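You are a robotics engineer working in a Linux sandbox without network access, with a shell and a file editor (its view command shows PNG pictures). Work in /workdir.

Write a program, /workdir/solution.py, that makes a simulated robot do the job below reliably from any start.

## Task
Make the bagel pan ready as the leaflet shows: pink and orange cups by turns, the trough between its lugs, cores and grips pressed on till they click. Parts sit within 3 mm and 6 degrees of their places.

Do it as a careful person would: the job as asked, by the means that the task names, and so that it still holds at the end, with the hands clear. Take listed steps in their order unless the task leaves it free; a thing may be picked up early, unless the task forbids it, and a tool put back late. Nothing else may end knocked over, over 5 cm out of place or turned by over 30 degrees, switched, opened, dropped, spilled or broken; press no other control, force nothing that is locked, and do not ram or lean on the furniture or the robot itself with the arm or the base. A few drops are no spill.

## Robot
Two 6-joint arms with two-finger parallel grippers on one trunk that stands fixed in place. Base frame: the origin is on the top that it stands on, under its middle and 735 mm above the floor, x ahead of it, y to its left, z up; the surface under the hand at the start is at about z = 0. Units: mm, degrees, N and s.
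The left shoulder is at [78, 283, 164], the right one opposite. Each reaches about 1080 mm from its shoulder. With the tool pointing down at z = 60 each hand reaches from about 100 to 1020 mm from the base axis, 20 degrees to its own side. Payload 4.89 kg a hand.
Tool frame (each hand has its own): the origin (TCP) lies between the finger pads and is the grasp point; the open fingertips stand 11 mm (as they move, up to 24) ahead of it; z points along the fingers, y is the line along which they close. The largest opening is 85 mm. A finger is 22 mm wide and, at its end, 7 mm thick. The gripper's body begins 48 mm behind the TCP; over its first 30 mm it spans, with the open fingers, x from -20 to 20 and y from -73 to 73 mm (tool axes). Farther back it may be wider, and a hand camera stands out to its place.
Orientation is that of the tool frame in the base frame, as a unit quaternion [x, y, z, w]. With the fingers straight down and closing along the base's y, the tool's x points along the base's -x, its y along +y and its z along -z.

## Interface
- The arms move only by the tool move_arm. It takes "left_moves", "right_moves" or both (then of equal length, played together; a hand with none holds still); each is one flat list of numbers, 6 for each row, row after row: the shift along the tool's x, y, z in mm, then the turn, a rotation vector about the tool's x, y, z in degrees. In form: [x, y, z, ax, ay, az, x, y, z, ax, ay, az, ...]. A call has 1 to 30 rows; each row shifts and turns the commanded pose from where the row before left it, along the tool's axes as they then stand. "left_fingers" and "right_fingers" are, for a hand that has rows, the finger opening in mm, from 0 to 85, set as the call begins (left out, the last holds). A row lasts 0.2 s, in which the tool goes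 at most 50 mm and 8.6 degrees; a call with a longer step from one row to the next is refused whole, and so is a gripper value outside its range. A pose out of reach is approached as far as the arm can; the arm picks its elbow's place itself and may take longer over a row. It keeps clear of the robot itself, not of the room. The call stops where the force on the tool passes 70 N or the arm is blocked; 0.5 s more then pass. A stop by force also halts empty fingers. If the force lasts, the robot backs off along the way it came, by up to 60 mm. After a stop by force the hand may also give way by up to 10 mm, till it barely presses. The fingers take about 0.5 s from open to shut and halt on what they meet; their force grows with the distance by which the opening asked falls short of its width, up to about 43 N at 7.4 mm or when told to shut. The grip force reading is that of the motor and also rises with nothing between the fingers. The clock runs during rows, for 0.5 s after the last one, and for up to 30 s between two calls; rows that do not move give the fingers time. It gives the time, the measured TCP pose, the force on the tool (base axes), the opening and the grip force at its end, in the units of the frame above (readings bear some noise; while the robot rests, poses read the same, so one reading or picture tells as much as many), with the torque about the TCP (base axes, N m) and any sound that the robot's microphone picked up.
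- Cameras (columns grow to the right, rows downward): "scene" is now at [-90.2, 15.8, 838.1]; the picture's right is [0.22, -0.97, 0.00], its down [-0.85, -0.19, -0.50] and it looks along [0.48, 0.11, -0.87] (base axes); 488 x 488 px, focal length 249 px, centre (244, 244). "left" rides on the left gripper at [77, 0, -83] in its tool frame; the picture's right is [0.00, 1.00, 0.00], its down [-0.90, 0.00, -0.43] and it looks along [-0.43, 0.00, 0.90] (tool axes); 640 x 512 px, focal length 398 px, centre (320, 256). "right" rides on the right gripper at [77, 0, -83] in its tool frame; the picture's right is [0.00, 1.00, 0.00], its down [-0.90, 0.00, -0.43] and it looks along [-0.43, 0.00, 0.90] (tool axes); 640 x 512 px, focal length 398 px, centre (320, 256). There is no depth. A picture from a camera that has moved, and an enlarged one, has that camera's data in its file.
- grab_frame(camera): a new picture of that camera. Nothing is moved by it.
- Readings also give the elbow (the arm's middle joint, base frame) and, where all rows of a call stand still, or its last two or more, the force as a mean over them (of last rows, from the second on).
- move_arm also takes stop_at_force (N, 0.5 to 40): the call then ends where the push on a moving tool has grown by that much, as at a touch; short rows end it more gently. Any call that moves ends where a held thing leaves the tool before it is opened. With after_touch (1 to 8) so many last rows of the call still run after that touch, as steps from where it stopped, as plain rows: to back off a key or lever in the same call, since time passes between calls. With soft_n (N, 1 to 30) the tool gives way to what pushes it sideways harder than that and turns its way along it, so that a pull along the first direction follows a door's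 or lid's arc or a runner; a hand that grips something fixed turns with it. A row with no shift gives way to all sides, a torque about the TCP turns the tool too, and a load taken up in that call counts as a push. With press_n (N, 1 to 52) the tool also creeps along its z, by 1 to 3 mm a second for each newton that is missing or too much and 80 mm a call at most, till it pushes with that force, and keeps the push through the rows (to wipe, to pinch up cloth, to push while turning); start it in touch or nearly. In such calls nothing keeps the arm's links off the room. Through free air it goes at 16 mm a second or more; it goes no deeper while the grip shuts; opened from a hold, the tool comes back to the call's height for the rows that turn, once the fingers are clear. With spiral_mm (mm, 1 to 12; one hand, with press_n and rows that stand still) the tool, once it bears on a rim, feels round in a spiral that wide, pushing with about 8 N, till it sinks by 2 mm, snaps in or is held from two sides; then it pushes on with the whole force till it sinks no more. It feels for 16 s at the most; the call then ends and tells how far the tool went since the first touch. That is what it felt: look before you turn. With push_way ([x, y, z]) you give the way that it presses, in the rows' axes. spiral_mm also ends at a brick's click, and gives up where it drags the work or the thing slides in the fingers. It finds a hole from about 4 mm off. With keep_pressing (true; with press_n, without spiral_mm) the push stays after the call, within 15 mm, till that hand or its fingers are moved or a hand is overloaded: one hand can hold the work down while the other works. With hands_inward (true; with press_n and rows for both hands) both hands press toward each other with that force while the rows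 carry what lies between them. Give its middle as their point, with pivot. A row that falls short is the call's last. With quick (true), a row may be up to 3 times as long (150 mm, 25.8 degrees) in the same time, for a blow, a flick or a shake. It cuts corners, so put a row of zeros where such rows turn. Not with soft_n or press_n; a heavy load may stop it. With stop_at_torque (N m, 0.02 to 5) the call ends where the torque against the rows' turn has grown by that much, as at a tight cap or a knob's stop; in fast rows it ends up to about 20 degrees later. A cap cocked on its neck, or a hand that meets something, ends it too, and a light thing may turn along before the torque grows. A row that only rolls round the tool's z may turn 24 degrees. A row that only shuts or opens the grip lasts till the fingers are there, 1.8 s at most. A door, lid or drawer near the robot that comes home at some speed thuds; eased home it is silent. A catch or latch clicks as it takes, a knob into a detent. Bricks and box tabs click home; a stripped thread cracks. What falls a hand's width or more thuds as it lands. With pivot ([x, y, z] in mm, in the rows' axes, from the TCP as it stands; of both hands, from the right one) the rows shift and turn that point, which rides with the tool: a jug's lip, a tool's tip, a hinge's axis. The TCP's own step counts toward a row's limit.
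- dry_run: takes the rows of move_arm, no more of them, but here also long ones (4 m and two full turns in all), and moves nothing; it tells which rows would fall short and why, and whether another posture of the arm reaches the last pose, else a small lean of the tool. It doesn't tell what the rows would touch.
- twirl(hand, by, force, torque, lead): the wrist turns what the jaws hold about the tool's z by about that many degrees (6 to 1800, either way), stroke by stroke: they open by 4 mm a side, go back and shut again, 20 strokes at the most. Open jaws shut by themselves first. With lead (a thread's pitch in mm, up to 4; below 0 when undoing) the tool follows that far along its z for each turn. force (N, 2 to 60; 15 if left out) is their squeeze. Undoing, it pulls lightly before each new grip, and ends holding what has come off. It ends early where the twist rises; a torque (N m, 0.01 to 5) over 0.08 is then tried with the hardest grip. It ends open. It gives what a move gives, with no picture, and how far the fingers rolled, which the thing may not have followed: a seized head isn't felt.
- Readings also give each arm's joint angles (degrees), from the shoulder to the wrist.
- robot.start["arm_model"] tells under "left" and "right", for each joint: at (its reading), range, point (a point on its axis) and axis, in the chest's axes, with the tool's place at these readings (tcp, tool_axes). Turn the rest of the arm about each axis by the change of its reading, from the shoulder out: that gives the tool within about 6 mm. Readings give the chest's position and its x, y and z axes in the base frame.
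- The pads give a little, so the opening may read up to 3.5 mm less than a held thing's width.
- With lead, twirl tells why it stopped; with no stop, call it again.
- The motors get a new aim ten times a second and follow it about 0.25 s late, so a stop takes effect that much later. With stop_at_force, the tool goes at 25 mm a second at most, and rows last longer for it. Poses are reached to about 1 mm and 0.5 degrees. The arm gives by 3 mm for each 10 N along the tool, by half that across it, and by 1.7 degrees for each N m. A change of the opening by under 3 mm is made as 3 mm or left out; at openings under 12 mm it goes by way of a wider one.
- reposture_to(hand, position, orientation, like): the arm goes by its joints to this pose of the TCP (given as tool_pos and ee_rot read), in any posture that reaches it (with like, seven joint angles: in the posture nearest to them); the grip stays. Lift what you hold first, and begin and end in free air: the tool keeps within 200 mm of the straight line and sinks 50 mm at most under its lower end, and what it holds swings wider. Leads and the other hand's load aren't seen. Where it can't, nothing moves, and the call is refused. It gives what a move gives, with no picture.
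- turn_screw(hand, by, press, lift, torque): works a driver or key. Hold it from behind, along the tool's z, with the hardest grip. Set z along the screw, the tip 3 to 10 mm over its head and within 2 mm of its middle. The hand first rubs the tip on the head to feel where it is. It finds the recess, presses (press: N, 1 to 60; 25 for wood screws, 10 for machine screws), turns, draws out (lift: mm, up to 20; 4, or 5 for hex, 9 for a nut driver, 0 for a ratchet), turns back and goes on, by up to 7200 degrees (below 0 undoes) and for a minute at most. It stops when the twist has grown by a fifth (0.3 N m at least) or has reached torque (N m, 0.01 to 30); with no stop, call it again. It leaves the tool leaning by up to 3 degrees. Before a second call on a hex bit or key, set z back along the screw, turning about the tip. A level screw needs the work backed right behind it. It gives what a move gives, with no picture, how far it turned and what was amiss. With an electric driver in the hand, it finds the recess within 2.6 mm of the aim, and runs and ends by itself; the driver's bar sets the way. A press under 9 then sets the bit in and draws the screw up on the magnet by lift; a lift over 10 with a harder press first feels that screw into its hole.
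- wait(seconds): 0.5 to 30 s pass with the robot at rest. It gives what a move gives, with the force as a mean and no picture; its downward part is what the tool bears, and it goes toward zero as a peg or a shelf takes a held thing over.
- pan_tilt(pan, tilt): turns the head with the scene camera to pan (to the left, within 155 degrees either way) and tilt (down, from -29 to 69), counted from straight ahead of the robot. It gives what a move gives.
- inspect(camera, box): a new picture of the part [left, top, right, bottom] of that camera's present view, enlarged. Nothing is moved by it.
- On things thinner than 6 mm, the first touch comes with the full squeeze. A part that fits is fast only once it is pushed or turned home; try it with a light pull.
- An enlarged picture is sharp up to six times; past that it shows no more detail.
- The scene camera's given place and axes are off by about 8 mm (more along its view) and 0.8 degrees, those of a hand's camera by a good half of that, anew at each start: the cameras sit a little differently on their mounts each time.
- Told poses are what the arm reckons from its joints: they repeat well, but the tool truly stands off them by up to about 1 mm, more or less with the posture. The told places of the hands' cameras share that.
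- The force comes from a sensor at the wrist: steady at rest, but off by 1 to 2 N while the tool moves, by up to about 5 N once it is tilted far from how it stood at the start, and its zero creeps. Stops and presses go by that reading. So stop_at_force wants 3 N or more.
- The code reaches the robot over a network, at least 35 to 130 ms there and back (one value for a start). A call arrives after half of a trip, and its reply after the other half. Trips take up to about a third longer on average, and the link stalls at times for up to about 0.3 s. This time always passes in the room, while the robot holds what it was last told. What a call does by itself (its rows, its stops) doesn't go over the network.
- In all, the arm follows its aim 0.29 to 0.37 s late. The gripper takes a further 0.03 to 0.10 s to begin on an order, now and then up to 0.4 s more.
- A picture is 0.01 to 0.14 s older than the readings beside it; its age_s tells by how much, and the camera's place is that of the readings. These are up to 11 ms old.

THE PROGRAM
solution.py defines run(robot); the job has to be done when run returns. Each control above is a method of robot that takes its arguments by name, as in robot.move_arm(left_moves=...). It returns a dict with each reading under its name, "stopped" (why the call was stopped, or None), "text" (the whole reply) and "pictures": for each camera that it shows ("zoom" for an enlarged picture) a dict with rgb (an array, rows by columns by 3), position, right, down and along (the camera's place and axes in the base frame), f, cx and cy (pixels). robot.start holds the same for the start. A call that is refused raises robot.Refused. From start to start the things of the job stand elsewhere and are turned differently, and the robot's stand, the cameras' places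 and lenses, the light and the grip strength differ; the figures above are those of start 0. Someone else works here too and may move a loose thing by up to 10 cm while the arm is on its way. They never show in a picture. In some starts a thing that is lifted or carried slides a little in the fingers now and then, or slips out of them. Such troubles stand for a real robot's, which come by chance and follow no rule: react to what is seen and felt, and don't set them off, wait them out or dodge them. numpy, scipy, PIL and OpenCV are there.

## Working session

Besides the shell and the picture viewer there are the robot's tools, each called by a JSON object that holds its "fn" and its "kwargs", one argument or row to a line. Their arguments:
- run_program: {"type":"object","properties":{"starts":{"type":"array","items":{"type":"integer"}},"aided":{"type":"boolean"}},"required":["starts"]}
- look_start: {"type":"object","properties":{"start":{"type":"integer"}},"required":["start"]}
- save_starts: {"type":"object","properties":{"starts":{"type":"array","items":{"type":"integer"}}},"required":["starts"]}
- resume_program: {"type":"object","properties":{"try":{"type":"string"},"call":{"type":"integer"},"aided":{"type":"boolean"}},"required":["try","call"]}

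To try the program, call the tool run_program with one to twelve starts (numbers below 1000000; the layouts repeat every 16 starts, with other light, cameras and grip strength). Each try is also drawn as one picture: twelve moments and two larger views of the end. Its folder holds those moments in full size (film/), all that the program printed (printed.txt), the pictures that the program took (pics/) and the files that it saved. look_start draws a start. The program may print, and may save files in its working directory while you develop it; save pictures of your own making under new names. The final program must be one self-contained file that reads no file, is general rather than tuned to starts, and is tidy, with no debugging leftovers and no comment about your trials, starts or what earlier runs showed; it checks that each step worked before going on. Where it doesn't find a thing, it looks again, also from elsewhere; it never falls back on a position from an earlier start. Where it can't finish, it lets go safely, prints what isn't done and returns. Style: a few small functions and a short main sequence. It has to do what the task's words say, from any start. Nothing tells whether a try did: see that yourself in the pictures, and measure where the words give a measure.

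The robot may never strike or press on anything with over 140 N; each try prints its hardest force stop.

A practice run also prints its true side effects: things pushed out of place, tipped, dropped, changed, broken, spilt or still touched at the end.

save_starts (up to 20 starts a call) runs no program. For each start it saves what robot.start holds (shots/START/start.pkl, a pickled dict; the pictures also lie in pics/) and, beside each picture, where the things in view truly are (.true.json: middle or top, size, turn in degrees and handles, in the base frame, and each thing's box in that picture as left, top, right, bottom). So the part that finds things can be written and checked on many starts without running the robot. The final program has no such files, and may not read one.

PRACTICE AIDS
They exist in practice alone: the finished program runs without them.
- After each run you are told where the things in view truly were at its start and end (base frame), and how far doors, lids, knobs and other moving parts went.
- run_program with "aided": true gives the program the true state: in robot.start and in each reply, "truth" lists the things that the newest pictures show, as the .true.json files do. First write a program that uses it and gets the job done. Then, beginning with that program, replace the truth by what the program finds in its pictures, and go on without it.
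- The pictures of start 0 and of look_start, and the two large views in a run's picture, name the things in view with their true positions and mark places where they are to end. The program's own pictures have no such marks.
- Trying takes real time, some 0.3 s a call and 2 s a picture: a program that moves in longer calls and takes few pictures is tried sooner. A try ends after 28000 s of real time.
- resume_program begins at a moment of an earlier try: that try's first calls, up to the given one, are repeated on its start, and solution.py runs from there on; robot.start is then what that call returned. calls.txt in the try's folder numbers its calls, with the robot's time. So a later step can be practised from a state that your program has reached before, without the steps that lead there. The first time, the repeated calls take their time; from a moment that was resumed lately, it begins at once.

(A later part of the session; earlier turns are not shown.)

{"fn": "run_program", "kwargs": {
  "starts": [128,129,130,131,132,133,134,135,136,137,138,139],
  "aided": true
}}

```text
start 128: the program ran to its end; ended at 550 s after 370 calls; force stops 0; side effects: none; picture: runs/035_start128/film.png
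truly, at the start (base frame, mm): bagel pan middle [328.0, 120.0, 20.0], turned -89.0 degrees; pink ring cup middle [205.0, 333.0, 12.0], turned -88.0 degrees; orange ring cup middle [293.0, 346.0, 12.0], turned 108.0 degrees; pink ring cup middle [383.0, 471.0, 12.0], turned -90.0 degrees; orange ring cup middle [302.0, 466.0, 12.0], turned 92.0 degrees; pink ring cup middle [424.0, 325.0, 12.0], turned -93.0 degrees; orange ring cup middle [558.0, 445.0, 12.0], turned -92.0 degrees; steam trough middle [406.0, -175.0, 12.0], turned -80.0 degrees; centre core middle [212.0, -107.0, 10.0], turned 176.0 degrees; centre core middle [183.0, -250.0, 17.0], turned -112.0 degrees; centre core middle [469.0, 0.0, 17.0], turned -114.0 degrees; centre core middle [286.0, -179.0, 17.0], turned -68.0 degrees; handle grip middle [565.0, -138.0, 13.0], turned -69.0 degrees; handle grip middle [575.0, -197.0, 13.0], turned -99.0 degrees; leaflet middle [622.0, 121.0, 133.0], turned -95.0 degrees
truly, at the end (base frame, mm): bagel pan middle [328.0, 120.0, 20.0], turned -89.0 degrees; pink ring cup middle [266.0, 207.0, 16.0], turned -91.0 degrees; orange ring cup middle [267.0, 119.0, 16.0], turned 99.0 degrees; pink ring cup middle [269.0, 31.0, 16.0], turned -90.0 degrees; orange ring cup middle [387.0, 209.0, 16.0], turned 105.0 degrees; pink ring cup middle [388.0, 120.0, 16.0], turned -93.0 degrees; orange ring cup middle [389.0, 32.0, 16.0], turned -121.0 degrees; steam trough middle [328.0, 120.0, 16.0], turned -89.0 degrees; centre core middle [387.0, 208.0, 26.0], turned -140.0 degrees; centre core middle [267.0, 207.0, 26.0], turned 34.0 degrees; centre core middle [268.0, 119.0, 26.0], turned -128.0 degrees; centre core middle [389.0, 32.0, 26.0], turned -114.0 degrees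; centre core middle [269.0, 31.0, 26.0], turned -62.0 degrees; centre core middle [388.0, 120.0, 26.0], turned -91.0 degrees; handle grip middle [329.0, -27.0, 35.0], turned -89.0 degrees; handle grip middle [326.0, 266.0, 35.0], turned -89.0 degrees

start 129: the program ran to its end; ended at 598 s after 422 calls; force stops 0; side effects: none; picture: runs/035_start129/film.png
truly, at the start (base frame, mm): bagel pan middle [327.0, -31.0, 20.0], turned -85.0 degrees; pink ring cup middle [221.0, 185.0, 12.0], turned -72.0 degrees; orange ring cup middle [351.0, 175.0, 12.0], turned -87.0 degrees; pink ring cup middle [410.0, 286.0, 12.0], turned 9.0 degrees; orange ring cup middle [223.0, 305.0, 12.0], turned -104.0 degrees; pink ring cup middle [443.0, 179.0, 12.0], turned -79.0 degrees; orange ring cup middle [550.0, 300.0, 12.0], turned -171.0 degrees; steam trough middle [426.0, -295.0, 12.0], turned -82.0 degrees; handle grip middle [500.0, -290.0, 13.0], turned -84.0 degrees; handle grip middle [534.0, -353.0, 9.0], turned 58.0 degrees; leaflet middle [624.0, -39.0, 133.0], turned -95.0 degrees
truly, at the end (base frame, mm): bagel pan middle [327.0, -30.0, 20.0], turned -85.0 degrees; pink ring cup middle [261.0, 53.0, 16.0], turned -90.0 degrees; orange ring cup middle [380.0, 62.0, 16.0], turned -75.0 degrees; pink ring cup middle [274.0, -123.0, 16.0], turned 8.0 degrees; orange ring cup middle [267.0, -35.0, 16.0], turned -94.0 degrees; pink ring cup middle [387.0, -26.0, 16.0], turned -75.0 degrees; orange ring cup middle [394.0, -114.0, 16.0], turned -179.0 degrees; steam trough middle [328.0, -30.0, 16.0], turned -86.0 degrees; centre core middle [394.0, -113.0, 26.0], turned -107.0 degrees; centre core middle [274.0, -123.0, 26.0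], turned -102.0 degrees; centre core middle [380.0, 62.0, 26.0], turned -116.0 degrees; handle grip middle [339.0, -176.0, 35.0], turned -86.0 degrees; handle grip middle [315.0, 116.0, 35.0], turned 95.0 degrees

start 130: the program ran to its end; ended at 601 s after 437 calls; force stops 0; side effects: none; picture: runs/035_start130/film.png
truly, at the start (base frame, mm): bagel pan middle [235.0, 30.0, 20.0], turned 12.0 degrees; pink ring cup middle [180.0, 229.0, 12.0], turned -83.0 degrees; orange ring cup middle [328.0, 239.0, 12.0], turned -94.0 degrees; pink ring cup middle [358.0, 345.0, 12.0], turned -87.0 degrees; orange ring cup middle [241.0, 367.0, 12.0], turned -101.0 degrees; pink ring cup middle [437.0, 224.0, 12.0], turned -85.0 degrees; orange ring cup middle [525.0, 277.0, 12.0], turned -104.0 degrees; steam trough middle [379.0, -269.0, 12.0], turned -90.0 degrees; handle grip middle [440.0, -208.0, 9.0], turned 161.0 degrees; handle grip middle [536.0, -299.0, 13.0], turned -91.0 degrees; leaflet middle [588.0, 0.0, 133.0], turned -90.0 degrees
truly, at the end (base frame, mm): bagel pan middle [236.0, 30.0, 20.0], turned 12.0 degrees; pink ring cup middle [137.0, 71.0, 16.0], turned -97.0 degrees; orange ring cup middle [224.0, 89.0, 16.0], turned -19.0 degrees; pink ring cup middle [248.0, -29.0, 16.0], turned -148.0 degrees; orange ring cup middle [162.0, -47.0, 16.0], turned -130.0 degrees; pink ring cup middle [310.0, 107.0, 16.0], turned -28.0 degrees; orange ring cup middle [334.0, -11.0, 16.0], turned -107.0 degrees; steam trough middle [236.0, 29.0, 16.0], turned -168.0 degrees; centre core middle [248.0, -29.0, 26.0], turned -90.0 degrees; centre core middle [224.0, 89.0, 26.0], turned -103.0 degrees; centre core middle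 [137.0, 71.0, 26.0], turned 123.0 degrees; centre core middle [310.0, 106.0, 26.0], turned -99.0 degrees; centre core middle [334.0, -11.0, 26.0], turned -107.0 degrees; centre core middle [162.0, -47.0, 26.0], turned -139.0 degrees; handle grip middle [92.0, 0.0, 35.0], turned -169.0 degrees; handle grip middle [379.0, 60.0, 35.0], turned -168.0 degrees

start 131: the program ran to its end; ended at 953 s after 671 calls; force stops 0; side effects: none; picture: runs/035_start131/film.png
truly, at the start (base frame, mm): bagel pan middle [238.0, 3.0, 20.0], turned -88.0 degrees; pink ring cup middle [57.0, 247.0, 12.0], turned -102.0 degrees; orange ring cup middle [175.0, 230.0, 12.0], turned 22.0 degrees; pink ring cup middle [250.0, 325.0, 12.0], turned -99.0 degrees; orange ring cup middle [153.0, 329.0, 12.0], turned -85.0 degrees; pink ring cup middle [318.0, 221.0, 12.0], turned -100.0 degrees; orange ring cup middle [376.0, 344.0, 12.0], turned -101.0 degrees; steam trough middle [264.0, -281.0, 12.0], turned -97.0 degrees; centre core middle [-4.0, -84.0, 10.0], turned 80.0 degrees; centre core middle [41.0, -167.0, 10.0], turned 170.0 degrees; centre core middle [100.0, -231.0, 17.0], turned -129.0 degrees; centre core middle [148.0, -262.0, 17.0], turned -102.0 degrees; handle grip middle [268.0, -181.0, 13.0], turned -106.0 degrees; handle grip middle [442.0, -213.0, 13.0], turned -58.0 degrees; leaflet middle [464.0, 49.0, 133.0], turned -90.0 degrees
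truly, at the end (base frame, mm): bagel pan middle [238.0, -8.0, 20.0], turned -86.0 degrees; pink ring cup middle [172.0, 75.0, 16.0], turned -77.0 degrees; orange ring cup middle [291.0, 84.0, 16.0], turned 18.0 degrees; pink ring cup middle [184.0, -101.0, 16.0], turned -84.0 degrees; orange ring cup middle [178.0, -13.0, 16.0], turned -121.0 degrees; pink ring cup middle [298.0, -4.0, 16.0], turned -91.0 degrees; orange ring cup middle [304.0, -92.0, 16.0], turned -41.0 degrees; steam trough middle [238.0, -8.0, 16.0], turned -86.0 degrees; centre core middle [178.0, -13.0, 26.0], turned 154.0 degrees; centre core middle [291.0, 84.0, 26.0], turned -85.0 degrees; centre core middle [171.0, 75.0, 26.0], turned 17.0 degrees; centre core middle [304.0, -92.0, 26.0], turned -174.0 degrees; centre core middle [298.0, -4.0, 26.0], turned -159.0 degrees; centre core middle [184.0, -100.0, 26.0], turned 108.0 degrees; handle grip middle [268.0, -181.0, 13.0], turned -106.0 degrees; handle grip middle [249.0, -154.0, 35.0], turned 94.0 degrees
Stopped: no grip is where a hand can take it. Not fitted: 1 x grip.

start 132: the program ran to its end; ended at 525 s after 388 calls; force stops 0; side effects: none; picture: runs/035_start132/film.png
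truly, at the start (base frame, mm): bagel pan middle [322.0, 64.0, 20.0], turned -80.0 degrees; pink ring cup middle [249.0, 292.0, 12.0], turned -89.0 degrees; orange ring cup middle [341.0, 288.0, 12.0], turned -83.0 degrees; pink ring cup middle [398.0, 390.0, 12.0], turned -90.0 degrees; orange ring cup middle [240.0, 388.0, 12.0], turned -102.0 degrees; pink ring cup middle [458.0, 286.0, 12.0], turned -99.0 degrees; orange ring cup middle [567.0, 386.0, 12.0], turned -94.0 degrees; steam trough middle [416.0, -225.0, 12.0], turned -96.0 degrees; centre core middle [476.0, -178.0, 17.0], turned -91.0 degrees; handle grip middle [589.0, -175.0, 13.0], turned -115.0 degrees; handle grip middle [488.0, -280.0, 13.0], turned -63.0 degrees; leaflet middle [610.0, 79.0, 133.0], turned -89.0 degrees
truly, at the end (base frame, mm): bagel pan middle [322.0, 64.0, 20.0], turned -80.0 degrees; pink ring cup middle [247.0, 140.0, 16.0], turned -102.0 degrees; orange ring cup middle [365.0, 161.0, 16.0], turned -97.0 degrees; pink ring cup middle [279.0, -33.0, 16.0], turned -104.0 degrees; orange ring cup middle [263.0, 53.0, 16.0], turned -117.0 degrees; pink ring cup middle [381.0, 75.0, 16.0], turned -107.0 degrees; orange ring cup middle [397.0, -11.0, 16.0], turned -91.0 degrees; steam trough middle [322.0, 64.0, 16.0], turned -80.0 degrees; centre core middle [247.0, 140.0, 26.0], turned 178.0 degrees; centre core middle [365.0, 162.0, 26.0], turned -62.0 degrees; centre core middle [381.0, 75.0, 26.0], turned -100.0 degrees; handle grip middle [348.0, -80.0, 35.0], turned -80.0 degrees; handle grip middle [295.0, 208.0, 35.0], turned -79.0 degrees; leaflet middle [610.0, 79.0, 133.0], turned -89.0 degrees

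start 133: the program ran to its end; ended at 553 s after 384 calls; force stops 0; side effects: none; picture: runs/035_start133/film.png
truly, at the start (base frame, mm): bagel pan middle [277.0, -45.0, 20.0], turned -86.0 degrees; pink ring cup middle [198.0, 170.0, 12.0], turned -63.0 degrees; orange ring cup middle [334.0, 187.0, 12.0], turned -101.0 degrees; pink ring cup middle [354.0, 304.0, 12.0], turned -72.0 degrees; orange ring cup middle [257.0, 305.0, 12.0], turned -115.0 degrees; pink ring cup middle [425.0, 184.0, 12.0], turned 73.0 degrees; orange ring cup middle [453.0, 291.0, 12.0], turned -71.0 degrees; steam trough middle [366.0, -366.0, 12.0], turned -72.0 degrees; centre core middle [264.0, -279.0, 17.0], turned -77.0 degrees; centre core middle [352.0, -253.0, 10.0], turned 76.0 degrees; centre core middle [283.0, -335.0, 17.0], turned -107.0 degrees; centre core middle [225.0, -429.0, 17.0], turned -78.0 degrees; handle grip middle [479.0, -296.0, 13.0], turned -96.0 degrees; handle grip middle [479.0, -363.0, 13.0], turned -116.0 degrees; leaflet middle [592.0, -27.0, 133.0], turned -90.0 degrees
truly, at the end (base frame, mm): bagel pan middle [277.0, -45.0, 20.0], turned -86.0 degrees; pink ring cup middle [210.0, 38.0, 16.0], turned -70.0 degrees; orange ring cup middle [330.0, 48.0, 16.0], turned -68.0 degrees; pink ring cup middle [223.0, -137.0, 16.0], turned -73.0 degrees; orange ring cup middle [217.0, -49.0, 16.0], turned -143.0 degrees; pink ring cup middle [336.0, -40.0, 16.0], turned 70.0 degrees; orange ring cup middle [344.0, -128.0, 16.0], turned -53.0 degrees; steam trough middle [277.0, -44.0, 16.0], turned -86.0 degrees; centre core middle [343.0, -128.0, 26.0], turned -72.0 degrees; centre core middle [330.0, 48.0,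 26.0], turned -95.0 degrees; centre core middle [217.0, -49.0, 26.0], turned -85.0 degrees; centre core middle [210.0, 38.0, 26.0], turned -83.0 degrees; centre core middle [337.0, -40.0, 26.0], turned -112.0 degrees; centre core middle [224.0, -137.0, 26.0], turned -78.0 degrees; handle grip middle [288.0, -191.0, 35.0], turned -86.0 degrees; handle grip middle [266.0, 101.0, 35.0], turned -86.0 degrees

start 134: the program ran to its end; ended at 548 s after 388 calls; force stops 0; side effects: none; picture: runs/035_start134/film.png
truly, at the start (base frame, mm): bagel pan middle [364.0, 105.0, 20.0], turned -80.0 degrees; orange ring cup middle [313.0, 338.0, 12.0], turned -90.0 degrees; pink ring cup middle [394.0, 427.0, 12.0], turned -89.0 degrees; pink ring cup middle [480.0, 322.0, 12.0], turned -97.0 degrees; orange ring cup middle [498.0, 418.0, 12.0], turned -116.0 degrees; steam trough middle [420.0, -151.0, 12.0], turned -72.0 degrees; centre core middle [170.0, 1.0, 10.0], turned -70.0 degrees; centre core middle [223.0, -174.0, 10.0], turned 97.0 degrees; centre core middle [303.0, -198.0, 17.0], turned -76.0 degrees; centre core middle [353.0, -178.0, 17.0], turned -119.0 degrees; centre core middle [427.0, -255.0, 17.0], turned -129.0 degrees; handle grip middle [502.0, -169.0, 13.0], turned -94.0 degrees; handle grip middle [527.0, -253.0, 13.0], turned -88.0 degrees; leaflet middle [635.0, 144.0, 133.0], turned -90.0 degrees
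truly, at the end (base frame, mm): bagel pan middle [364.0, 105.0, 20.0], turned -80.0 degrees; pink ring cup middle [290.0, 181.0, 16.0], turned -51.0 degrees; orange ring cup middle [409.0, 201.0, 16.0], turned -105.0 degrees; pink ring cup middle [320.0, 8.0, 16.0], turned -105.0 degrees; orange ring cup middle [305.0, 94.0, 16.0], turned 157.0 degrees; pink ring cup middle [424.0, 115.0, 16.0], turned -101.0 degrees; orange ring cup middle [438.0, 28.0, 16.0], turned -130.0 degrees; steam trough middle [365.0, 105.0, 16.0], turned -81.0 degrees; centre core middle [305.0, 94.0, 26.0], turned 55.0 degrees; centre core middle [290.0, 181.0, 26.0], turned -39.0 degrees; centre core middle [320.0, 8.0, 26.0], turned -83.0 degrees; handle grip middle [389.0, -40.0, 35.0], turned -80.0 degrees; handle grip middle [340.0, 249.0, 35.0], turned -81.0 degrees; leaflet middle [635.0, 144.0, 133.0], turned -90.0 degrees

start 135: the program ran to its end; ended at 653 s after 452 calls; force stops 0; side effects: none; picture: runs/035_start135/film.png
truly, at the start (base frame, mm): bagel pan middle [394.0, 45.0, 20.0], turned -87.0 degrees; pink ring cup middle [277.0, 254.0, 12.0], turned -95.0 degrees; orange ring cup middle [364.0, 274.0, 12.0], turned -90.0 degrees; pink ring cup middle [395.0, 422.0, 12.0], turned -81.0 degrees; orange ring cup middle [176.0, 314.0, 12.0], turned -70.0 degrees; pink ring cup middle [460.0, 268.0, 12.0], turned -84.0 degrees; orange ring cup middle [485.0, 405.0, 12.0], turned -99.0 degrees; steam trough middle [415.0, -208.0, 12.0], turned -83.0 degrees; centre core middle [214.0, -39.0, 17.0], turned -55.0 degrees; centre core middle [248.0, -244.0, 17.0], turned -69.0 degrees; centre core middle [373.0, -356.0, 10.0], turned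 82.0 degrees; centre core middle [265.0, -148.0, 17.0], turned -72.0 degrees; centre core middle [273.0, -199.0, 17.0], turned -66.0 degrees; centre core middle [292.0, -297.0, 10.0], turned -13.0 degrees; handle grip middle [572.0, -194.0, 9.0], turned -13.0 degrees; handle grip middle [457.0, -318.0, 13.0], turned -84.0 degrees
truly, at the end (base frame, mm): bagel pan middle [395.0, 45.0, 20.0], turned -87.0 degrees; pink ring cup middle [331.0, 130.0, 16.0], turned -109.0 degrees; orange ring cup middle [450.0, 135.0, 16.0], turned -76.0 degrees; pink ring cup middle [339.0, -46.0, 16.0], turned -67.0 degrees; orange ring cup middle [335.0, 42.0, 16.0], turned -71.0 degrees; pink ring cup middle [455.0, 48.0, 16.0], turned -85.0 degrees; orange ring cup middle [459.0, -40.0, 16.0], turned -127.0 degrees; steam trough middle [395.0, 44.0, 16.0], turned -87.0 degrees; centre core middle [459.0, -40.0, 26.0], turned -57.0 degrees; centre core middle [339.0, -46.0, 26.0], turned -68.0 degrees; centre core middle [335.0, 42.0, 26.0], turned -81.0 degrees; centre core middle [454.0, 48.0, 26.0], turned -68.0 degrees; centre core middle [450.0, 135.0, 26.0], turned -68.0 degrees; centre core middle [330.0, 130.0, 26.0], turned 116.0 degrees; handle grip middle [388.0, 191.0, 35.0], turned -87.0 degrees; handle grip middle [402.0, -102.0, 35.0], turned -87.0 degrees

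start 136: the program ran to its end; ended at 666 s after 465 calls; force stops 0; side effects: none; picture: runs/035_start136/film.png
truly, at the start (base frame, mm): bagel pan middle [341.0, 11.0, 20.0], turned 90.0 degrees; pink ring cup middle [213.0, 252.0, 12.0], turned -69.0 degrees; orange ring cup middle [373.0, 233.0, 12.0], turned -106.0 degrees; pink ring cup middle [401.0, 325.0, 12.0], turned -92.0 degrees; orange ring cup middle [230.0, 351.0, 12.0], turned -95.0 degrees; pink ring cup middle [497.0, 188.0, 12.0], turned -91.0 degrees; orange ring cup middle [600.0, 314.0, 12.0], turned -56.0 degrees; steam trough middle [429.0, -300.0, 12.0], turned -82.0 degrees; centre core middle [182.0, -250.0, 17.0], turned -76.0 degrees; centre core middle [282.0, -219.0, 10.0], turned 42.0 degrees; centre core middle [232.0, -342.0, 17.0], turned -86.0 degrees; handle grip middle [463.0, -181.0, 13.0], turned -103.0 degrees; handle grip middle [523.0, -263.0, 9.0], turned 170.0 degrees; leaflet middle [644.0, 6.0, 133.0], turned -89.0 degrees
truly, at the end (base frame, mm): bagel pan middle [341.0, 10.0, 20.0], turned 89.0 degrees; pink ring cup middle [280.0, -77.0, 16.0], turned -56.0 degrees; orange ring cup middle [400.0, -78.0, 16.0], turned -136.0 degrees; pink ring cup middle [282.0, 99.0, 16.0], turned -92.0 degrees; orange ring cup middle [281.0, 11.0, 16.0], turned -126.0 degrees; pink ring cup middle [402.0, 10.0, 16.0], turned -99.0 degrees; orange ring cup middle [401.0, 98.0, 16.0], turned -58.0 degrees; steam trough middle [341.0, 10.0, 16.0], turned -91.0 degrees; centre core middle [401.0, 10.0, 26.0], turned -80.0 degrees; centre core middle [400.0, -78.0, 26.0], turned -87.0 degrees; centre core middle [280.0, -77.0, 26.0], turned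 84.0 degrees; handle grip middle [342.0, 157.0, 35.0], turned -91.0 degrees; handle grip middle [339.0, -136.0, 35.0], turned -91.0 degrees

start 137: the program ran to its end; ended at 709 s after 459 calls; force stops 0; side effects: none; picture: runs/035_start137/film.png
truly, at the start (base frame, mm): bagel pan middle [274.0, 105.0, 20.0], turned -81.0 degrees; pink ring cup middle [216.0, 322.0, 12.0], turned -96.0 degrees; orange ring cup middle [315.0, 325.0, 12.0], turned -97.0 degrees; pink ring cup middle [344.0, 444.0, 12.0], turned -75.0 degrees; pink ring cup middle [407.0, 328.0, 12.0], turned -29.0 degrees; orange ring cup middle [448.0, 456.0, 12.0], turned -84.0 degrees; steam trough middle [384.0, -210.0, 12.0], turned -96.0 degrees; centre core middle [179.0, -126.0, 17.0], turned -124.0 degrees; centre core middle [125.0, -161.0, 17.0], turned -79.0 degrees; centre core middle [242.0, -223.0, 10.0], turned 103.0 degrees; centre core middle [278.0, -95.0, 17.0], turned -75.0 degrees; centre core middle [189.0, -182.0, 17.0], turned -108.0 degrees; centre core middle [297.0, -291.0, 10.0], turned 128.0 degrees; handle grip middle [447.0, -76.0, 9.0], turned -16.0 degrees; handle grip middle [556.0, -133.0, 13.0], turned -106.0 degrees; leaflet middle [595.0, 177.0, 133.0], turned -89.0 degrees
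truly, at the end (base frame, mm): bagel pan middle [275.0, 104.0, 20.0], turned -81.0 degrees; pink ring cup middle [202.0, 181.0, 16.0], turned -84.0 degrees; orange ring cup middle [321.0, 200.0, 16.0], turned -120.0 degrees; pink ring cup middle [229.0, 7.0, 16.0], turned -44.0 degrees; orange ring cup middle [216.0, 94.0, 16.0], turned 165.0 degrees; pink ring cup middle [335.0, 113.0, 16.0], turned -27.0 degrees; orange ring cup middle [348.0, 26.0, 16.0], turned -87.0 degrees; steam trough middle [275.0, 104.0, 16.0], turned -81.0 degrees; centre core middle [229.0, 7.0, 26.0], turned -84.0 degrees; centre core middle [202.0, 181.0, 26.0], turned -42.0 degrees; centre core middle [348.0, 26.0, 26.0], turned -69.0 degrees; centre core middle [321.0, 200.0, 26.0], turned -142.0 degrees; handle grip middle [252.0, 248.0, 35.0], turned -81.0 degrees; handle grip middle [297.0, -41.0, 35.0], turned -81.0 degrees; leaflet middle [595.0, 177.0, 133.0], turned -89.0 degrees

start 138: the program ran to its end; ended at 535 s after 380 calls; force stops 0; side effects: none; picture: runs/035_start138/film.png
truly, at the start (base frame, mm): bagel pan middle [326.0, 50.0, 20.0], turned -118.0 degrees; pink ring cup middle [240.0, 280.0, 12.0], turned -89.0 degrees; orange ring cup middle [377.0, 279.0, 12.0], turned -94.0 degrees; pink ring cup middle [393.0, 376.0, 12.0], turned -89.0 degrees; orange ring cup middle [254.0, 394.0, 12.0], turned 42.0 degrees; pink ring cup middle [471.0, 290.0, 12.0], turned -87.0 degrees; orange ring cup middle [504.0, 405.0, 12.0], turned -77.0 degrees; steam trough middle [405.0, -227.0, 12.0], turned -91.0 degrees; centre core middle [260.0, -274.0, 17.0], turned -55.0 degrees; centre core middle [339.0, -317.0, 10.0], turned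 -26.0 degrees; handle grip middle [537.0, -209.0, 13.0], turned -110.0 degrees; handle grip middle [411.0, -333.0, 13.0], turned -82.0 degrees; leaflet middle [632.0, 100.0, 133.0], turned -90.0 degrees
truly, at the end (base frame, mm): bagel pan middle [326.0, 51.0, 20.0], turned -118.0 degrees; pink ring cup middle [232.0, 2.0, 16.0], turned -88.0 degrees; orange ring cup middle [337.0, -55.0, 16.0], turned -105.0 degrees; pink ring cup middle [316.0, 157.0, 16.0], turned -91.0 degrees; orange ring cup middle [274.0, 79.0, 16.0], turned 41.0 degrees; pink ring cup middle [379.0, 22.0, 16.0], turned -98.0 degrees; orange ring cup middle [421.0, 99.0, 16.0], turned -81.0 degrees; steam trough middle [327.0, 51.0, 16.0], turned -119.0 degrees; centre core middle [379.0, 22.0, 26.0], turned -100.0 degrees; centre core middle [316.0, 157.0, 26.0], turned -71.0 degrees; centre core middle [274.0, 79.0, 26.0], turned -61.0 degrees; centre core middle [421.0, 99.0, 26.0], turned -104.0 degrees; centre core middle [337.0, -55.0, 26.0], turned -63.0 degrees; handle grip middle [396.0, 179.0, 35.0], turned -119.0 degrees; handle grip middle [257.0, -78.0, 35.0], turned -118.0 degrees; leaflet middle [632.0, 100.0, 133.0], turned -90.0 degrees

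start 139: the program ran to its end; ended at 647 s after 466 calls; force stops 0; side effects: none; picture: runs/035_start139/film.png
truly, at the start (base frame, mm): bagel pan middle [200.0, -46.0, 20.0], turned -90.0 degrees; pink ring cup middle [172.0, 178.0, 12.0], turned -114.0 degrees; orange ring cup middle [259.0, 179.0, 12.0], turned -90.0 degrees; pink ring cup middle [289.0, 284.0, 12.0], turned -97.0 degrees; orange ring cup middle [190.0, 305.0, 12.0], turned -65.0 degrees; pink ring cup middle [365.0, 112.0, 12.0], turned -68.0 degrees; orange ring cup middle [381.0, 325.0, 12.0], turned -70.0 degrees; steam trough middle [298.0, -355.0, 12.0], turned -96.0 degrees; centre core middle [68.0, -202.0, 10.0], turned -94.0 degrees; handle grip middle [415.0, -285.0, 9.0], turned 16.0 degrees; handle grip middle [357.0, -225.0, 13.0], turned -89.0 degrees; leaflet middle [542.0, -5.0, 133.0], turned -89.0 degrees
truly, at the end (base frame, mm): bagel pan middle [201.0, -45.0, 20.0], turned -90.0 degrees; pink ring cup middle [140.0, 42.0, 16.0], turned -117.0 degrees; orange ring cup middle [260.0, 43.0, 16.0], turned -118.0 degrees; pink ring cup middle [141.0, -133.0, 16.0], turned -85.0 degrees; orange ring cup middle [141.0, -46.0, 16.0], turned -62.0 degrees; pink ring cup middle [261.0, -45.0, 16.0], turned -74.0 degrees; orange ring cup middle [262.0, -133.0, 16.0], turned -42.0 degrees; steam trough middle [201.0, -46.0, 16.0], turned -90.0 degrees; centre core middle [261.0, -133.0, 26.0], turned -110.0 degrees; handle grip middle [200.0, 101.0, 35.0], turned 91.0 degrees; handle grip middle [202.0, -192.0, 35.0], turned -90.0 degrees
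```

```bash
cd /workdir; cat dev/summ.sh; dev/summ.sh 035 | cut -c1-220; grep -E "TROUBLE|MOVE|refind" runs/035_start131/log.txt | cut -c1-170 | awk 'NR<=60'
```

```text
#!/bin/bash
# usage: summ.sh RUN
for d in /workdir/runs/$1_start*; do python3 - $d <<'PY'
import sys,re
d=sys.argv[1]; out=''
for l in open(d+'/log.txt'):
    if l.startswith('MOVE'): out+=' | '+l.split()[1][0]+l.split(' [')[0].split()[-1][0].upper()+('' if 'None' not in l else '*')
    elif l.startswith('insert'): out+=' %.0f'%float(re.findall(r'\[(.*?)\]',l)[0].split()[2])
    elif l.startswith('touch'): out+=' t%.0f'%float(re.findall(r'\[(.*?)\]',l)[0].split()[2])
    elif l.startswith('TROUBLE '): out+=' {'+l[8:60].strip()+'}'
    elif 'heard' in l: out+=' '+re.findall(r'heard: (\w+)',l)[0].replace('snap','!')
    elif l.startswith('DROPPED'): out+=' DROP'
    elif l.startswith('real'): out+=' '+l.strip()
    if 'left the tool' in l and l[0].isdigit(): out+=' LOST@'+l.split()[0]
print(d.split('/')[-1],out)
PY
done
035_start128  | tR 6 0 | pL 18 | pL 17 | pL 17 | oL 17 | oL 18 | oL 17 | cR ! 0 | cR ! 0 | cR ! 0 | cR ! 0 | cR ! 0 | cR* | cR ! 0 | gR ! 0 | gL ! -0 real 991 cpu 33
035_start129  | tR LOST@55 {a part could not be carried to its place} | tR 0 | pL 17 | pL 17 | pL 17 | oL 17 | oL 18 | oL 17 | cR ! 0 | cR ! 0 | cR ! 0 | cR ! 0 | cR* | cR ! 0 | cR* | cR ! 0 | gR ! -0 | gR* {the grip has
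035_start130  | tR -0 | pL 19 | pL 17 | pL 17 | oL 18 | oL 19 | oL 17 | cR ! 0 | cR ! 1 | cR ! 1 | cR ! 0 | cR ! 1 | cR* {the fingers did not get hold of the core} | cR* | cR ! 1 | gR ! 0 | gR* | gL* | gR* | gL ! -0 real
035_start131  | tR 0 | pL {the fingers did not get hold of the pink cup} | pL 17 | pL 17 | pL 19 {the pink cup is not on its seat} | pL* {the fingers did not get hold of the pink cup} | pL* {the fingers did not get hold 
035_start132  | tR 0 | pL 17 | pL 17 | pL 17 | oL 17 | oL 18 | oL 17 | cR ! -0 | cR ! -0 | cR ! -0 | cR ! -0 | cR ! -0 | cR* | cR* | cR ! 0 | gR ! 0 | gR ! -0 real 1016 cpu 34
035_start133  | tR 7 -0 | pL 17 | pL 17 | pL 17 | oL 18 | oL 17 | oL 18 | cR ! 0 | cR ! 0 | cR ! 0 | cR {the fingers did not get hold of the core} | cR ! -0 | cR ! -0 | cR* | cR ! 0 | gR ! 0 | gR ! 0 real 1004 cpu 34
035_start134  | tR -0 | pL 17 | pL 18 | pL 18 | oL 17 | oL 17 | oL 18 | cR ! 0 | cR ! 0 | cR ! 0 | cR ! 0 | cL* | cR ! 0 | cR* | cR ! 0 | gR ! 0 | gR ! -0 real 1019 cpu 33
035_start135  | tR LOST@55 {a part could not be carried to its place} | tR 7 7 7 0 | pL 18 | pL 17 | pL 17 | oL 17 | oL 17 | oL 18 | cR 12 12 ! -0 | cR ! 0 | cR ! 0 | cR ! -2 | cR* | cR ! 5 | cR* | cR ! 0 | gR ! -0 | gR*
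035_start136  | tR 0 | pL {the pink cup has slid in the fingers, or something i} | pL 18 | pL 18 | pL 18 | oL 17 | oL 17 | oL 18 | cR ! 1 | cR ! 0 | cR ! 1 | cR {the fingers did not get hold of the core} | cR ! 0 | cR ! 
035_start137  | tR -0 | pL 18 | pL 17 | pL 17 | oL 17 | oL 18 | oL {the orange cup is not where it was} | oL* | oL 18 | cR 13 13 ! 0 | cR ! 1 | cR ! 0 | cR ! 1 | cR* | cR ! 0 | cR* | cR ! 0 | gR ! -0 | gR* | gL* | gR ! 0
035_start138  | tR -0 | pL 18 | pL 17 | pL 18 | oL 17 | oL 19 | oL 17 | cR ! -0 | cR ! 0 | cR ! 0 | cR ! 0 | cR ! 0 | cR* {the core is not where it was} | cR* | cR ! 0 | gR ! 0 | gR ! -0 real 996 cpu 34
035_start139  | tR 0 | pL 17 | pL 17 | pL 17 | oL 18 | oL 18 | oL 17 | cR ! 0 | cR ! 0 | cR ! 0 | cR ! -0 | cR* | cR* | cR ! -0 | cR* | cR* | cR ! 0 | gR ! -0 | gL* | gR ! 0 real 1248 cpu 40
MOVE trough right [ 263.22 -281.28   12.     -6.89    0.  ] [ 263.82 -276.32   32.75   83.11   20.  ] -> [237.69   3.08  16.     2.09   0.  ] [237.51   8.08  36.75  92.09
refind [237.38   3.19   0.     2.09   0.  ] True
MOVE pink cup left [318.62 222.22  12.     4.77   0.  ] [318.62 222.22  30.11   0.     0.  ] -> [297.34   5.37  16.     0.     0.  ] [297.34   5.37  34.11  -4.77   0.  ] 
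TROUBLE the fingers did not get hold of the pink cup
refind [237.73   3.12   0.     2.1    0.  ] True
MOVE pink cup left [252.1  217.63  12.     0.36   0.  ] [253.69 217.63  29.98   0.    10.  ] -> [297.69   5.32  16.     0.     0.  ] [299.27   5.31  33.98  -0.36  10.  ] 
MOVE pink cup left [250.31 325.55  12.     0.25   0.  ] [253.43 325.55  29.57   0.    20.  ] -> [180.99 -86.61  16.    15.     0.  ] [184.01 -85.82  33.57  14.75  20.  ] 
MOVE pink cup left [ 55.82 247.47  12.    -1.12   0.  ] [ 56.99 243.07  28.89 -75.    30.  ] -> [174.85  89.28  16.    45.     0.  ] [178.84  87.08  32.89 -28.88  30.  ] 
TROUBLE the pink cup is not on its seat
refind [237.8    3.54   0.     2.04   0.  ] True
MOVE pink cup left [167.53  79.98  19.    -2.64 180.  ] [167.53  79.98  37.11   0.     0.  ] -> [295. 250.  12.   0. 180.] [295.   250.    30.11   2.64   0.  ] None 31
TROUBLE the fingers did not get hold of the pink cup
refind [238.37  -0.05   0.     2.57   0.  ] True
MOVE pink cup left [177.85  68.73  19.     1.82   0.  ] [177.85  68.73  37.11 -15.     0.  ] -> [295. 225.  12.  15.   0.] [295.   225.    30.11  -1.82   0.  ] None 21
TROUBLE the fingers did not get hold of the pink cup
refind [237.1   -8.14   0.     4.14   0.  ] True
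MOVE pink cup left [175.85  59.05  19.     3.52   0.  ] [175.85  59.05  37.11 -45.     0.  ] -> [295. 225.  12.  30.   0.] [295.   225.    30.11 -18.52   0.  ] None 30
TROUBLE the fingers did not get hold of the pink cup
refind [236.98  -8.65   0.     4.22   0.  ] True
MOVE pink cup left [188.24  62.56  19.    -2.03   0.  ] [188.24  62.56  37.11   0.     0.  ] -> [295. 225.  12.   0.   0.] [295.   225.    30.11   2.03   0.  ] None 22
MOVE pink cup left [287.01 235.46  12.    -0.31   0.  ] [287.01 235.46  30.11  -0.     0.  ] -> [170.67  74.7   16.     0.     0.  ] [170.67  74.7   34.11   0.31   0.  ] 
refind [237.14  -8.4    0.     4.2    0.  ] True
MOVE orange cup left [376.63 343.87  12.    -0.73   0.  ] [376.63 343.87  30.11 -30.     0.  ] -> [303.42 -91.77  16.    60.     0.  ] [303.42 -91.77  34.11  30.73   0.  
MOVE orange cup left [174.97 230.44  12.     4.11   0.  ] [177.98 229.63  29.57 -15.    20.  ] -> [290.54  83.76  16.     0.     0.  ] [293.49  82.74  33.57 -19.11  20.  
MOVE orange cup left [153.15 329.98  12.     1.3    0.  ] [157.29 325.84  27.98 -45.    40.  ] -> [345. 400.  12. -45.   0.] [344.87 394.14  27.98 -91.3   40.  ] None 60
MOVE orange cup left [344.18 385.06  12.    -0.1    0.  ] [345.7  385.47  29.98  15.    10.  ] -> [176.98 -13.24  16.    15.     0.  ] [178.35 -12.44  33.98  30.1   10.  
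refind [236.87  -8.41   0.     4.15   0.  ] True
MOVE core right [ 100.09 -230.8    17.     -2.03    0.  ] [ 102.68 -226.32   39.22   60.     20.  ] -> [303.07 -91.84  25.3  -45.     0.  ] [308.02 -90.33  47.52  17.03  
MOVE core right [ 147.44 -261.95   17.     -2.57    0.  ] [ 150.03 -257.47   39.22   60.     20.  ] -> [296.8  -4.1  25.3 -60.    0. ] [301.98  -3.87  47.52   2.57  20.  
MOVE core right [  40.29 -167.36    9.5   169.41   90.  ] [  32.36 -165.87   29.4   -10.59  -30.  ] -> [ 395. -300.   17.   90.    0.] [ 395.   -319.9    25.07  -90.     
MOVE core right [ 395.02 -299.96   17.     88.95    0.  ] [ 395.02 -299.96   40.14    0.      0.  ] -> [290.35  83.87  25.3   90.     0.  ] [290.35  83.87  48.44   1.05  
MOVE core right [  85.97 -287.63    9.5    32.62   90.  ] [  96.84 -280.67   25.86   32.62   55.  ] -> [ 170. -250.   17.  -60.    0.] [ 161.82 -235.84   29.9   -60.    -
MOVE core right [ 169.21 -249.71   17.     -3.88    0.  ] [ 173.69 -247.12   39.22   30.     20.  ] -> [ 183.49 -100.4    25.3   -30.      0.  ] [ 188.66 -100.05   47.52 
MOVE core right [ -4.7 -85.    9.5  80.1  90. ] [ -5.15 -87.59  28.68  80.1  -10.  ] -> [ 320.  -275.     9.5  -45.    90. ] [ 318.14 -273.14   28.68  -45.    -10.  ] Non
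MOVE core right [ 316.69 -277.79    9.5   -44.67   90.  ] [ 323.22 -284.24   29.08  135.33  -35.  ] -> [ 320. -275.   17.  -90.    0.] [ 320.   -255.42   26.18   90.     
MOVE core right [ 319.95 -274.4    17.    -92.5     0.  ] [ 319.95 -274.4    40.14   -0.      0.  ] -> [177.28 -12.88  25.3  -60.     0.  ] [177.28 -12.88  48.44  32.5   
MOVE core right [  -0.6  -317.79    9.5   215.94   90.  ] [  -5.66 -308.25   26.28  117.94   50.  ] -> [ 245.  -275.     9.5   45.    90. ] [ 251.5  -283.63   26.28  -53.
MOVE core right [ 241.98 -271.68    9.5    43.74   90.  ] [ 250.72 -263.32   26.94   43.74   50.  ] -> [ 320. -275.   17.  105.    0.] [ 324.51 -291.85   29.1   105.    -
TROUBLE stopped in row 16 (right hand): the held thing left the tool; the commanded pose is now the measured one
refind [237.02  -8.15   0.     4.2    0.  ] True
MOVE core right [ 304.8  -263.73    9.5    53.46   90.  ] [ 306.36 -261.62   28.68   53.46   10.  ] -> [ 320.  -275.     9.5  -45.    90. ] [ 321.86 -276.86   28.68  -45.
MOVE core right [ 320.21 -275.5     9.5   -44.86   90.  ] [ 326.72 -281.98   29.08  135.14  -35.  ] -> [ 320. -275.   17.  -90.    0.] [ 320.   -255.42   26.18   90.     
MOVE core right [ 319.89 -275.05   17.    -92.04    0.  ] [ 319.89 -275.05   40.14    0.      0.  ] -> [170.74  75.22  25.3  -90.     0.  ] [170.74  75.22  48.44   2.04  
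refind [236.98  -8.26   0.     4.21   0.  ] True
MOVE grip right [ 442.24 -212.87   13.    -58.32    0.  ] [ 435.78 -216.86   32.14 -148.32   30.  ] -> [ 247.74 -154.36   35.     94.21    0.  ] [ 255.31 -153.81   54.14 
MOVE grip left [ 267.95 -182.37   13.     74.21    0.  ] [ 265.05 -192.65   27.11 -105.79   30.  ] -> [226.44 137.63  35.    94.22   0.  ] [227.22 126.98  49.11 -85.78  3
TROUBLE the grip has to be taken another way
refind [237.24  -8.3    0.     4.2    0.  ] True
TROUBLE no grip is where a hand can take it
refind [237.35  -8.25   0.     4.24   0.  ] True
MOVE grip left [ 267.6  -181.51   13.     74.28    0.  ] [ 264.71 -191.79   27.11 -105.72   30.  ] -> [226.51 137.84  35.    94.24   0.  ] [227.3  127.19  49.11 -85.76  3
TROUBLE the grip has to be taken another way
refind [237.49  -8.07   0.     4.25   0.  ] True
TROUBLE no grip is where a hand can take it
refind [237.47  -8.1    0.     4.23   0.  ] True
TROUBLE no grip is where a hand can take it
refind [237.46  -8.11   0.     4.2    0.  ] True
TROUBLE no grip is where a hand can take it
refind [237.45  -8.1    0.     4.23   0.  ] True
TROUBLE no grip is where a hand can take it
```

```bash
cd /workdir; n=$(grep -n "MOVE pink cup left \[ 55.82" runs/035_start131/log.txt | cut -d: -f1); sed -n "$n,+52p" runs/035_start131/log.txt | cut -c1-200
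```

```text
MOVE pink cup left [ 55.82 247.47  12.    -1.12   0.  ] [ 56.99 243.07  28.89 -75.    30.  ] -> [174.85  89.28  16.    45.     0.  ] [178.84  87.08  32.89 -28.88  30.  ] (-60, 88, 4.0, 0) 44
129 look left [ 56.64 242.9   82.84 -74.96  30.  ] pink ring cup [57.0, 247.0, 12.0] yaw -102.0 tilt 0 rel [-31.86   2.21  63.25]
130 t180.3 left n2 {} [55.9, 242.4, 82.6] F [-1.1, 2.0, -0.5] w 74.3 0.0
131 t183.6 left n12 {'stop_at_force': 7} [56.5, 241.2, 28.5] F [-2.3, 2.7, 0.1] w 74.3 0.1
132 t185.1 left n3 {'left_fingers': 0.0} [56.7, 240.7, 30.5] F [-3.6, 0.6, 7.4] w 42.8 25.2
133 t186.5 left n3 {'left_fingers': 0.0} [56.8, 240.7, 30.6] F [-3.6, 1.1, 7.3] w 42.8 24.2
134 t188.1 left n4 {} [56.9, 242.0, 84.4] F [-2.5, 2.0, -1.3] w 42.8 24.2
136 t190.5 left n8 {} [181.0, 85.8, 85.0] F [-2.1, 0.0, 1.3] w 42.8 24.2
137 look left [180.64  86.06  84.72 -28.84  30.07] pink ring cup [174.0, 89.0, 67.0] yaw -56.0 tilt 0 rel [-2.43 -0.49 19.42]
138 t193.1 left n7 {'stop_at_force': 7} [179.8, 85.2, 60.0] F [-2.2, 0.4, 0.6] w 42.3 23.9
139 t195.0 left n22 {'stop_at_force': 3} [180.3, 85.4, 53.6] F [-1.9, 0.1, 1.7] w 42.3 23.8 stopped in row 7 (left hand): the force on the tool changed by as much as was asked; the commanded pose now 
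insert pink cup (0, 0) [-0.34 -0.26 19.    0.09 -0.07] True
140 t196.6 left n3 {'left_fingers': 70.0} [180.3, 85.4, 53.6] F [-1.9, 0.1, 0.8] w 70.4 0.1
141 t197.9 left n3 {} [180.4, 85.3, 84.6] F [-2.6, 1.0, 0.0] w 70.4 0.1
142 t199.5 left n3 {'left_fingers': 85.0} [180.5, 85.3, 84.5] F [-2.4, 0.7, 0.0] w 85.1 0.1
143 look left [180.33  85.37  84.6  -28.81  29.99] pink ring cup [171.0, 83.0, 28.0] yaw -48.0 tilt 45 rel [-22.12  -6.39  52.51]
seated pink cup [-2.78 -3.82  0.   -0.65  0.  ] 0.13 0.0
TROUBLE the pink cup is not on its seat
144 t201.4 left n3 {'left_fingers': 70.0} [180.5, 85.3, 84.5] F [-2.5, 1.0, -0.1] w 70.4 0.0
145 t203.0 left n3 {'left_fingers': 85.0} [180.5, 85.3, 84.5] F [-2.6, 0.9, -0.4] w 85.1 0.1
146 look left [180.33  85.37  84.6  -28.81  29.99] pink ring cup [171.0, 83.0, 28.0] yaw -48.0 tilt 45 rel [-22.12  -6.39  52.51]
148 t205.4 left n6 {'left_fingers': 85.0} [307.6, 3.1, 180.0] F [-1.9, -0.1, 0.5] w 85.1 0.0
149 look left [307.8    3.07 179.94  -0.03  25.02] pink ring cup [299.0, 6.0, 16.0] yaw -93.0 tilt 0 rel [-61.7    2.95 152.19]
refind [237.8    3.54   0.     2.04   0.  ] True
seated trough [ 0.26  0.44  0.   -0.53  0.  ] 0.98 0.0
seated pink cup [ 0.5  -0.13  0.    0.83  0.  ] 1.0 0.0
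seated pink cup [-0.53 -0.62  0.    0.17  0.  ] 0.99 0.0
151 t209.0 left n10 {'left_fingers': 85.0} [218.3, 151.0, 229.5] F [0.6, -1.6, 0.8] w 85.1 0.0
152 look left [218.21 150.94 229.51  60.    25.05] pink ring cup [171.0, 83.0, 28.0] yaw -48.0 tilt 45 rel [-10.93   6.56 217.49]
154 t211.1 left n4 {'left_fingers': 85.0} [198.6, 136.2, 140.1] F [0.4, -1.3, 0.5] w 85.1 0.1
155 look left [198.83 136.23 140.2   60.    25.06] pink ring cup [171.0, 83.0, 28.0] yaw -48.0 tilt 45 rel [  6.43  -2.71 126.92]
158 t215.0 left n10 {'left_fingers': 74.0} [167.6, 79.6, 91.0] F [0.3, 1.1, 0.4] w 74.3 0.1
MOVE pink cup left [167.53  79.98  19.    -2.64 180.  ] [167.53  79.98  37.11   0.     0.  ] -> [295. 250.  12.   0. 180.] [295.   250.    30.11   2.64   0.  ] None 31
159 t216.2 left n2 {} [167.6, 79.7, 91.1] F [-0.3, 1.6, 0.4] w 74.3 0.1
160 t219.3 left n12 {'stop_at_force': 7} [167.7, 79.9, 37.0] F [1.0, 0.8, -0.2] w 74.3 0.0
161 t221.3 left n3 {'left_fingers': 0.0} [168.2, 80.6, 38.8] F [1.1, 5.7, 4.7] w 17.2 28.4
162 t222.6 left n3 {'left_fingers': 0.0} [168.2, 80.8, 38.9] F [1.1, 5.5, 4.4] w 16.3 28.4
163 t224.8 left n3 {'left_fingers': 70.0} [168.2, 80.8, 38.8] F [-0.1, 0.2, -0.2] w 69.9 0.1
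164 t226.3 left n4 {} [167.4, 80.0, 91.3] F [0.2, 0.6, -0.5] w 70.4 0.0
165 t227.9 left n3 {'left_fingers': 85.0} [167.4, 80.1, 91.2] F [-0.2, 0.5, -0.4] w 85.1 0.2
166 look left [167.53  79.97  91.17   0.06  -0.07] pink ring cup [179.0, 70.0, 31.0] yaw -38.0 tilt 75 rel [-11.34  -9.76  60.31]
TROUBLE the fingers did not get hold of the pink cup
168 t230.3 left n6 {'left_fingers': 85.0} [307.4, 3.4, 180.0] F [-2.0, -0.1, 0.0] w 85.1 0.0
169 look left [307.44   3.5  179.94   0.01  24.99] pink ring cup [299.0, 3.0, 16.0] yaw -93.0 tilt 0 rel [-61.59   0.25 152.23]
refind [238.37  -0.05   0.     2.57   0.  ] True
seated trough [ 0.18  0.56  0.   -0.6   0.  ] 0.98 0.0
seated pink cup [ 0.53 -0.28  0.   -0.85  0.  ] 1.0 0.0
seated pink cup [-0.68 -0.62  0.    0.88  0.  ] 0.99 0.0
171 t235.0 left n15 {'left_fingers': 85.0} [148.4, 153.2, 229.2] F [1.3, -1.2, -0.1] w 85.1 0.1
172 look left [148.08 153.12 229.42 104.93  25.07] pink ring cup [179.0, 70.0, 31.0] yaw -38.0 tilt 75 rel [ -4.64  -7.71 216.94]
174 t237.1 left n4 {'left_fingers': 85.0} [176.9, 133.1, 139.9] F [0.8, -1.1, 0.6] w 85.1 0.0
175 look left [177.43 132.99 140.14  89.98  24.97] pink ring cup [179.0, 70.0, 31.0] yaw -38.0 tilt 75 rel [ 11.36  -1.98 125.35]
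178 t242.3 left n16 {'left_fingers': 74.0} [177.5, 68.1, 90.7] F [-0.3, 0.6, -0.2] w 74.1 0.1
```

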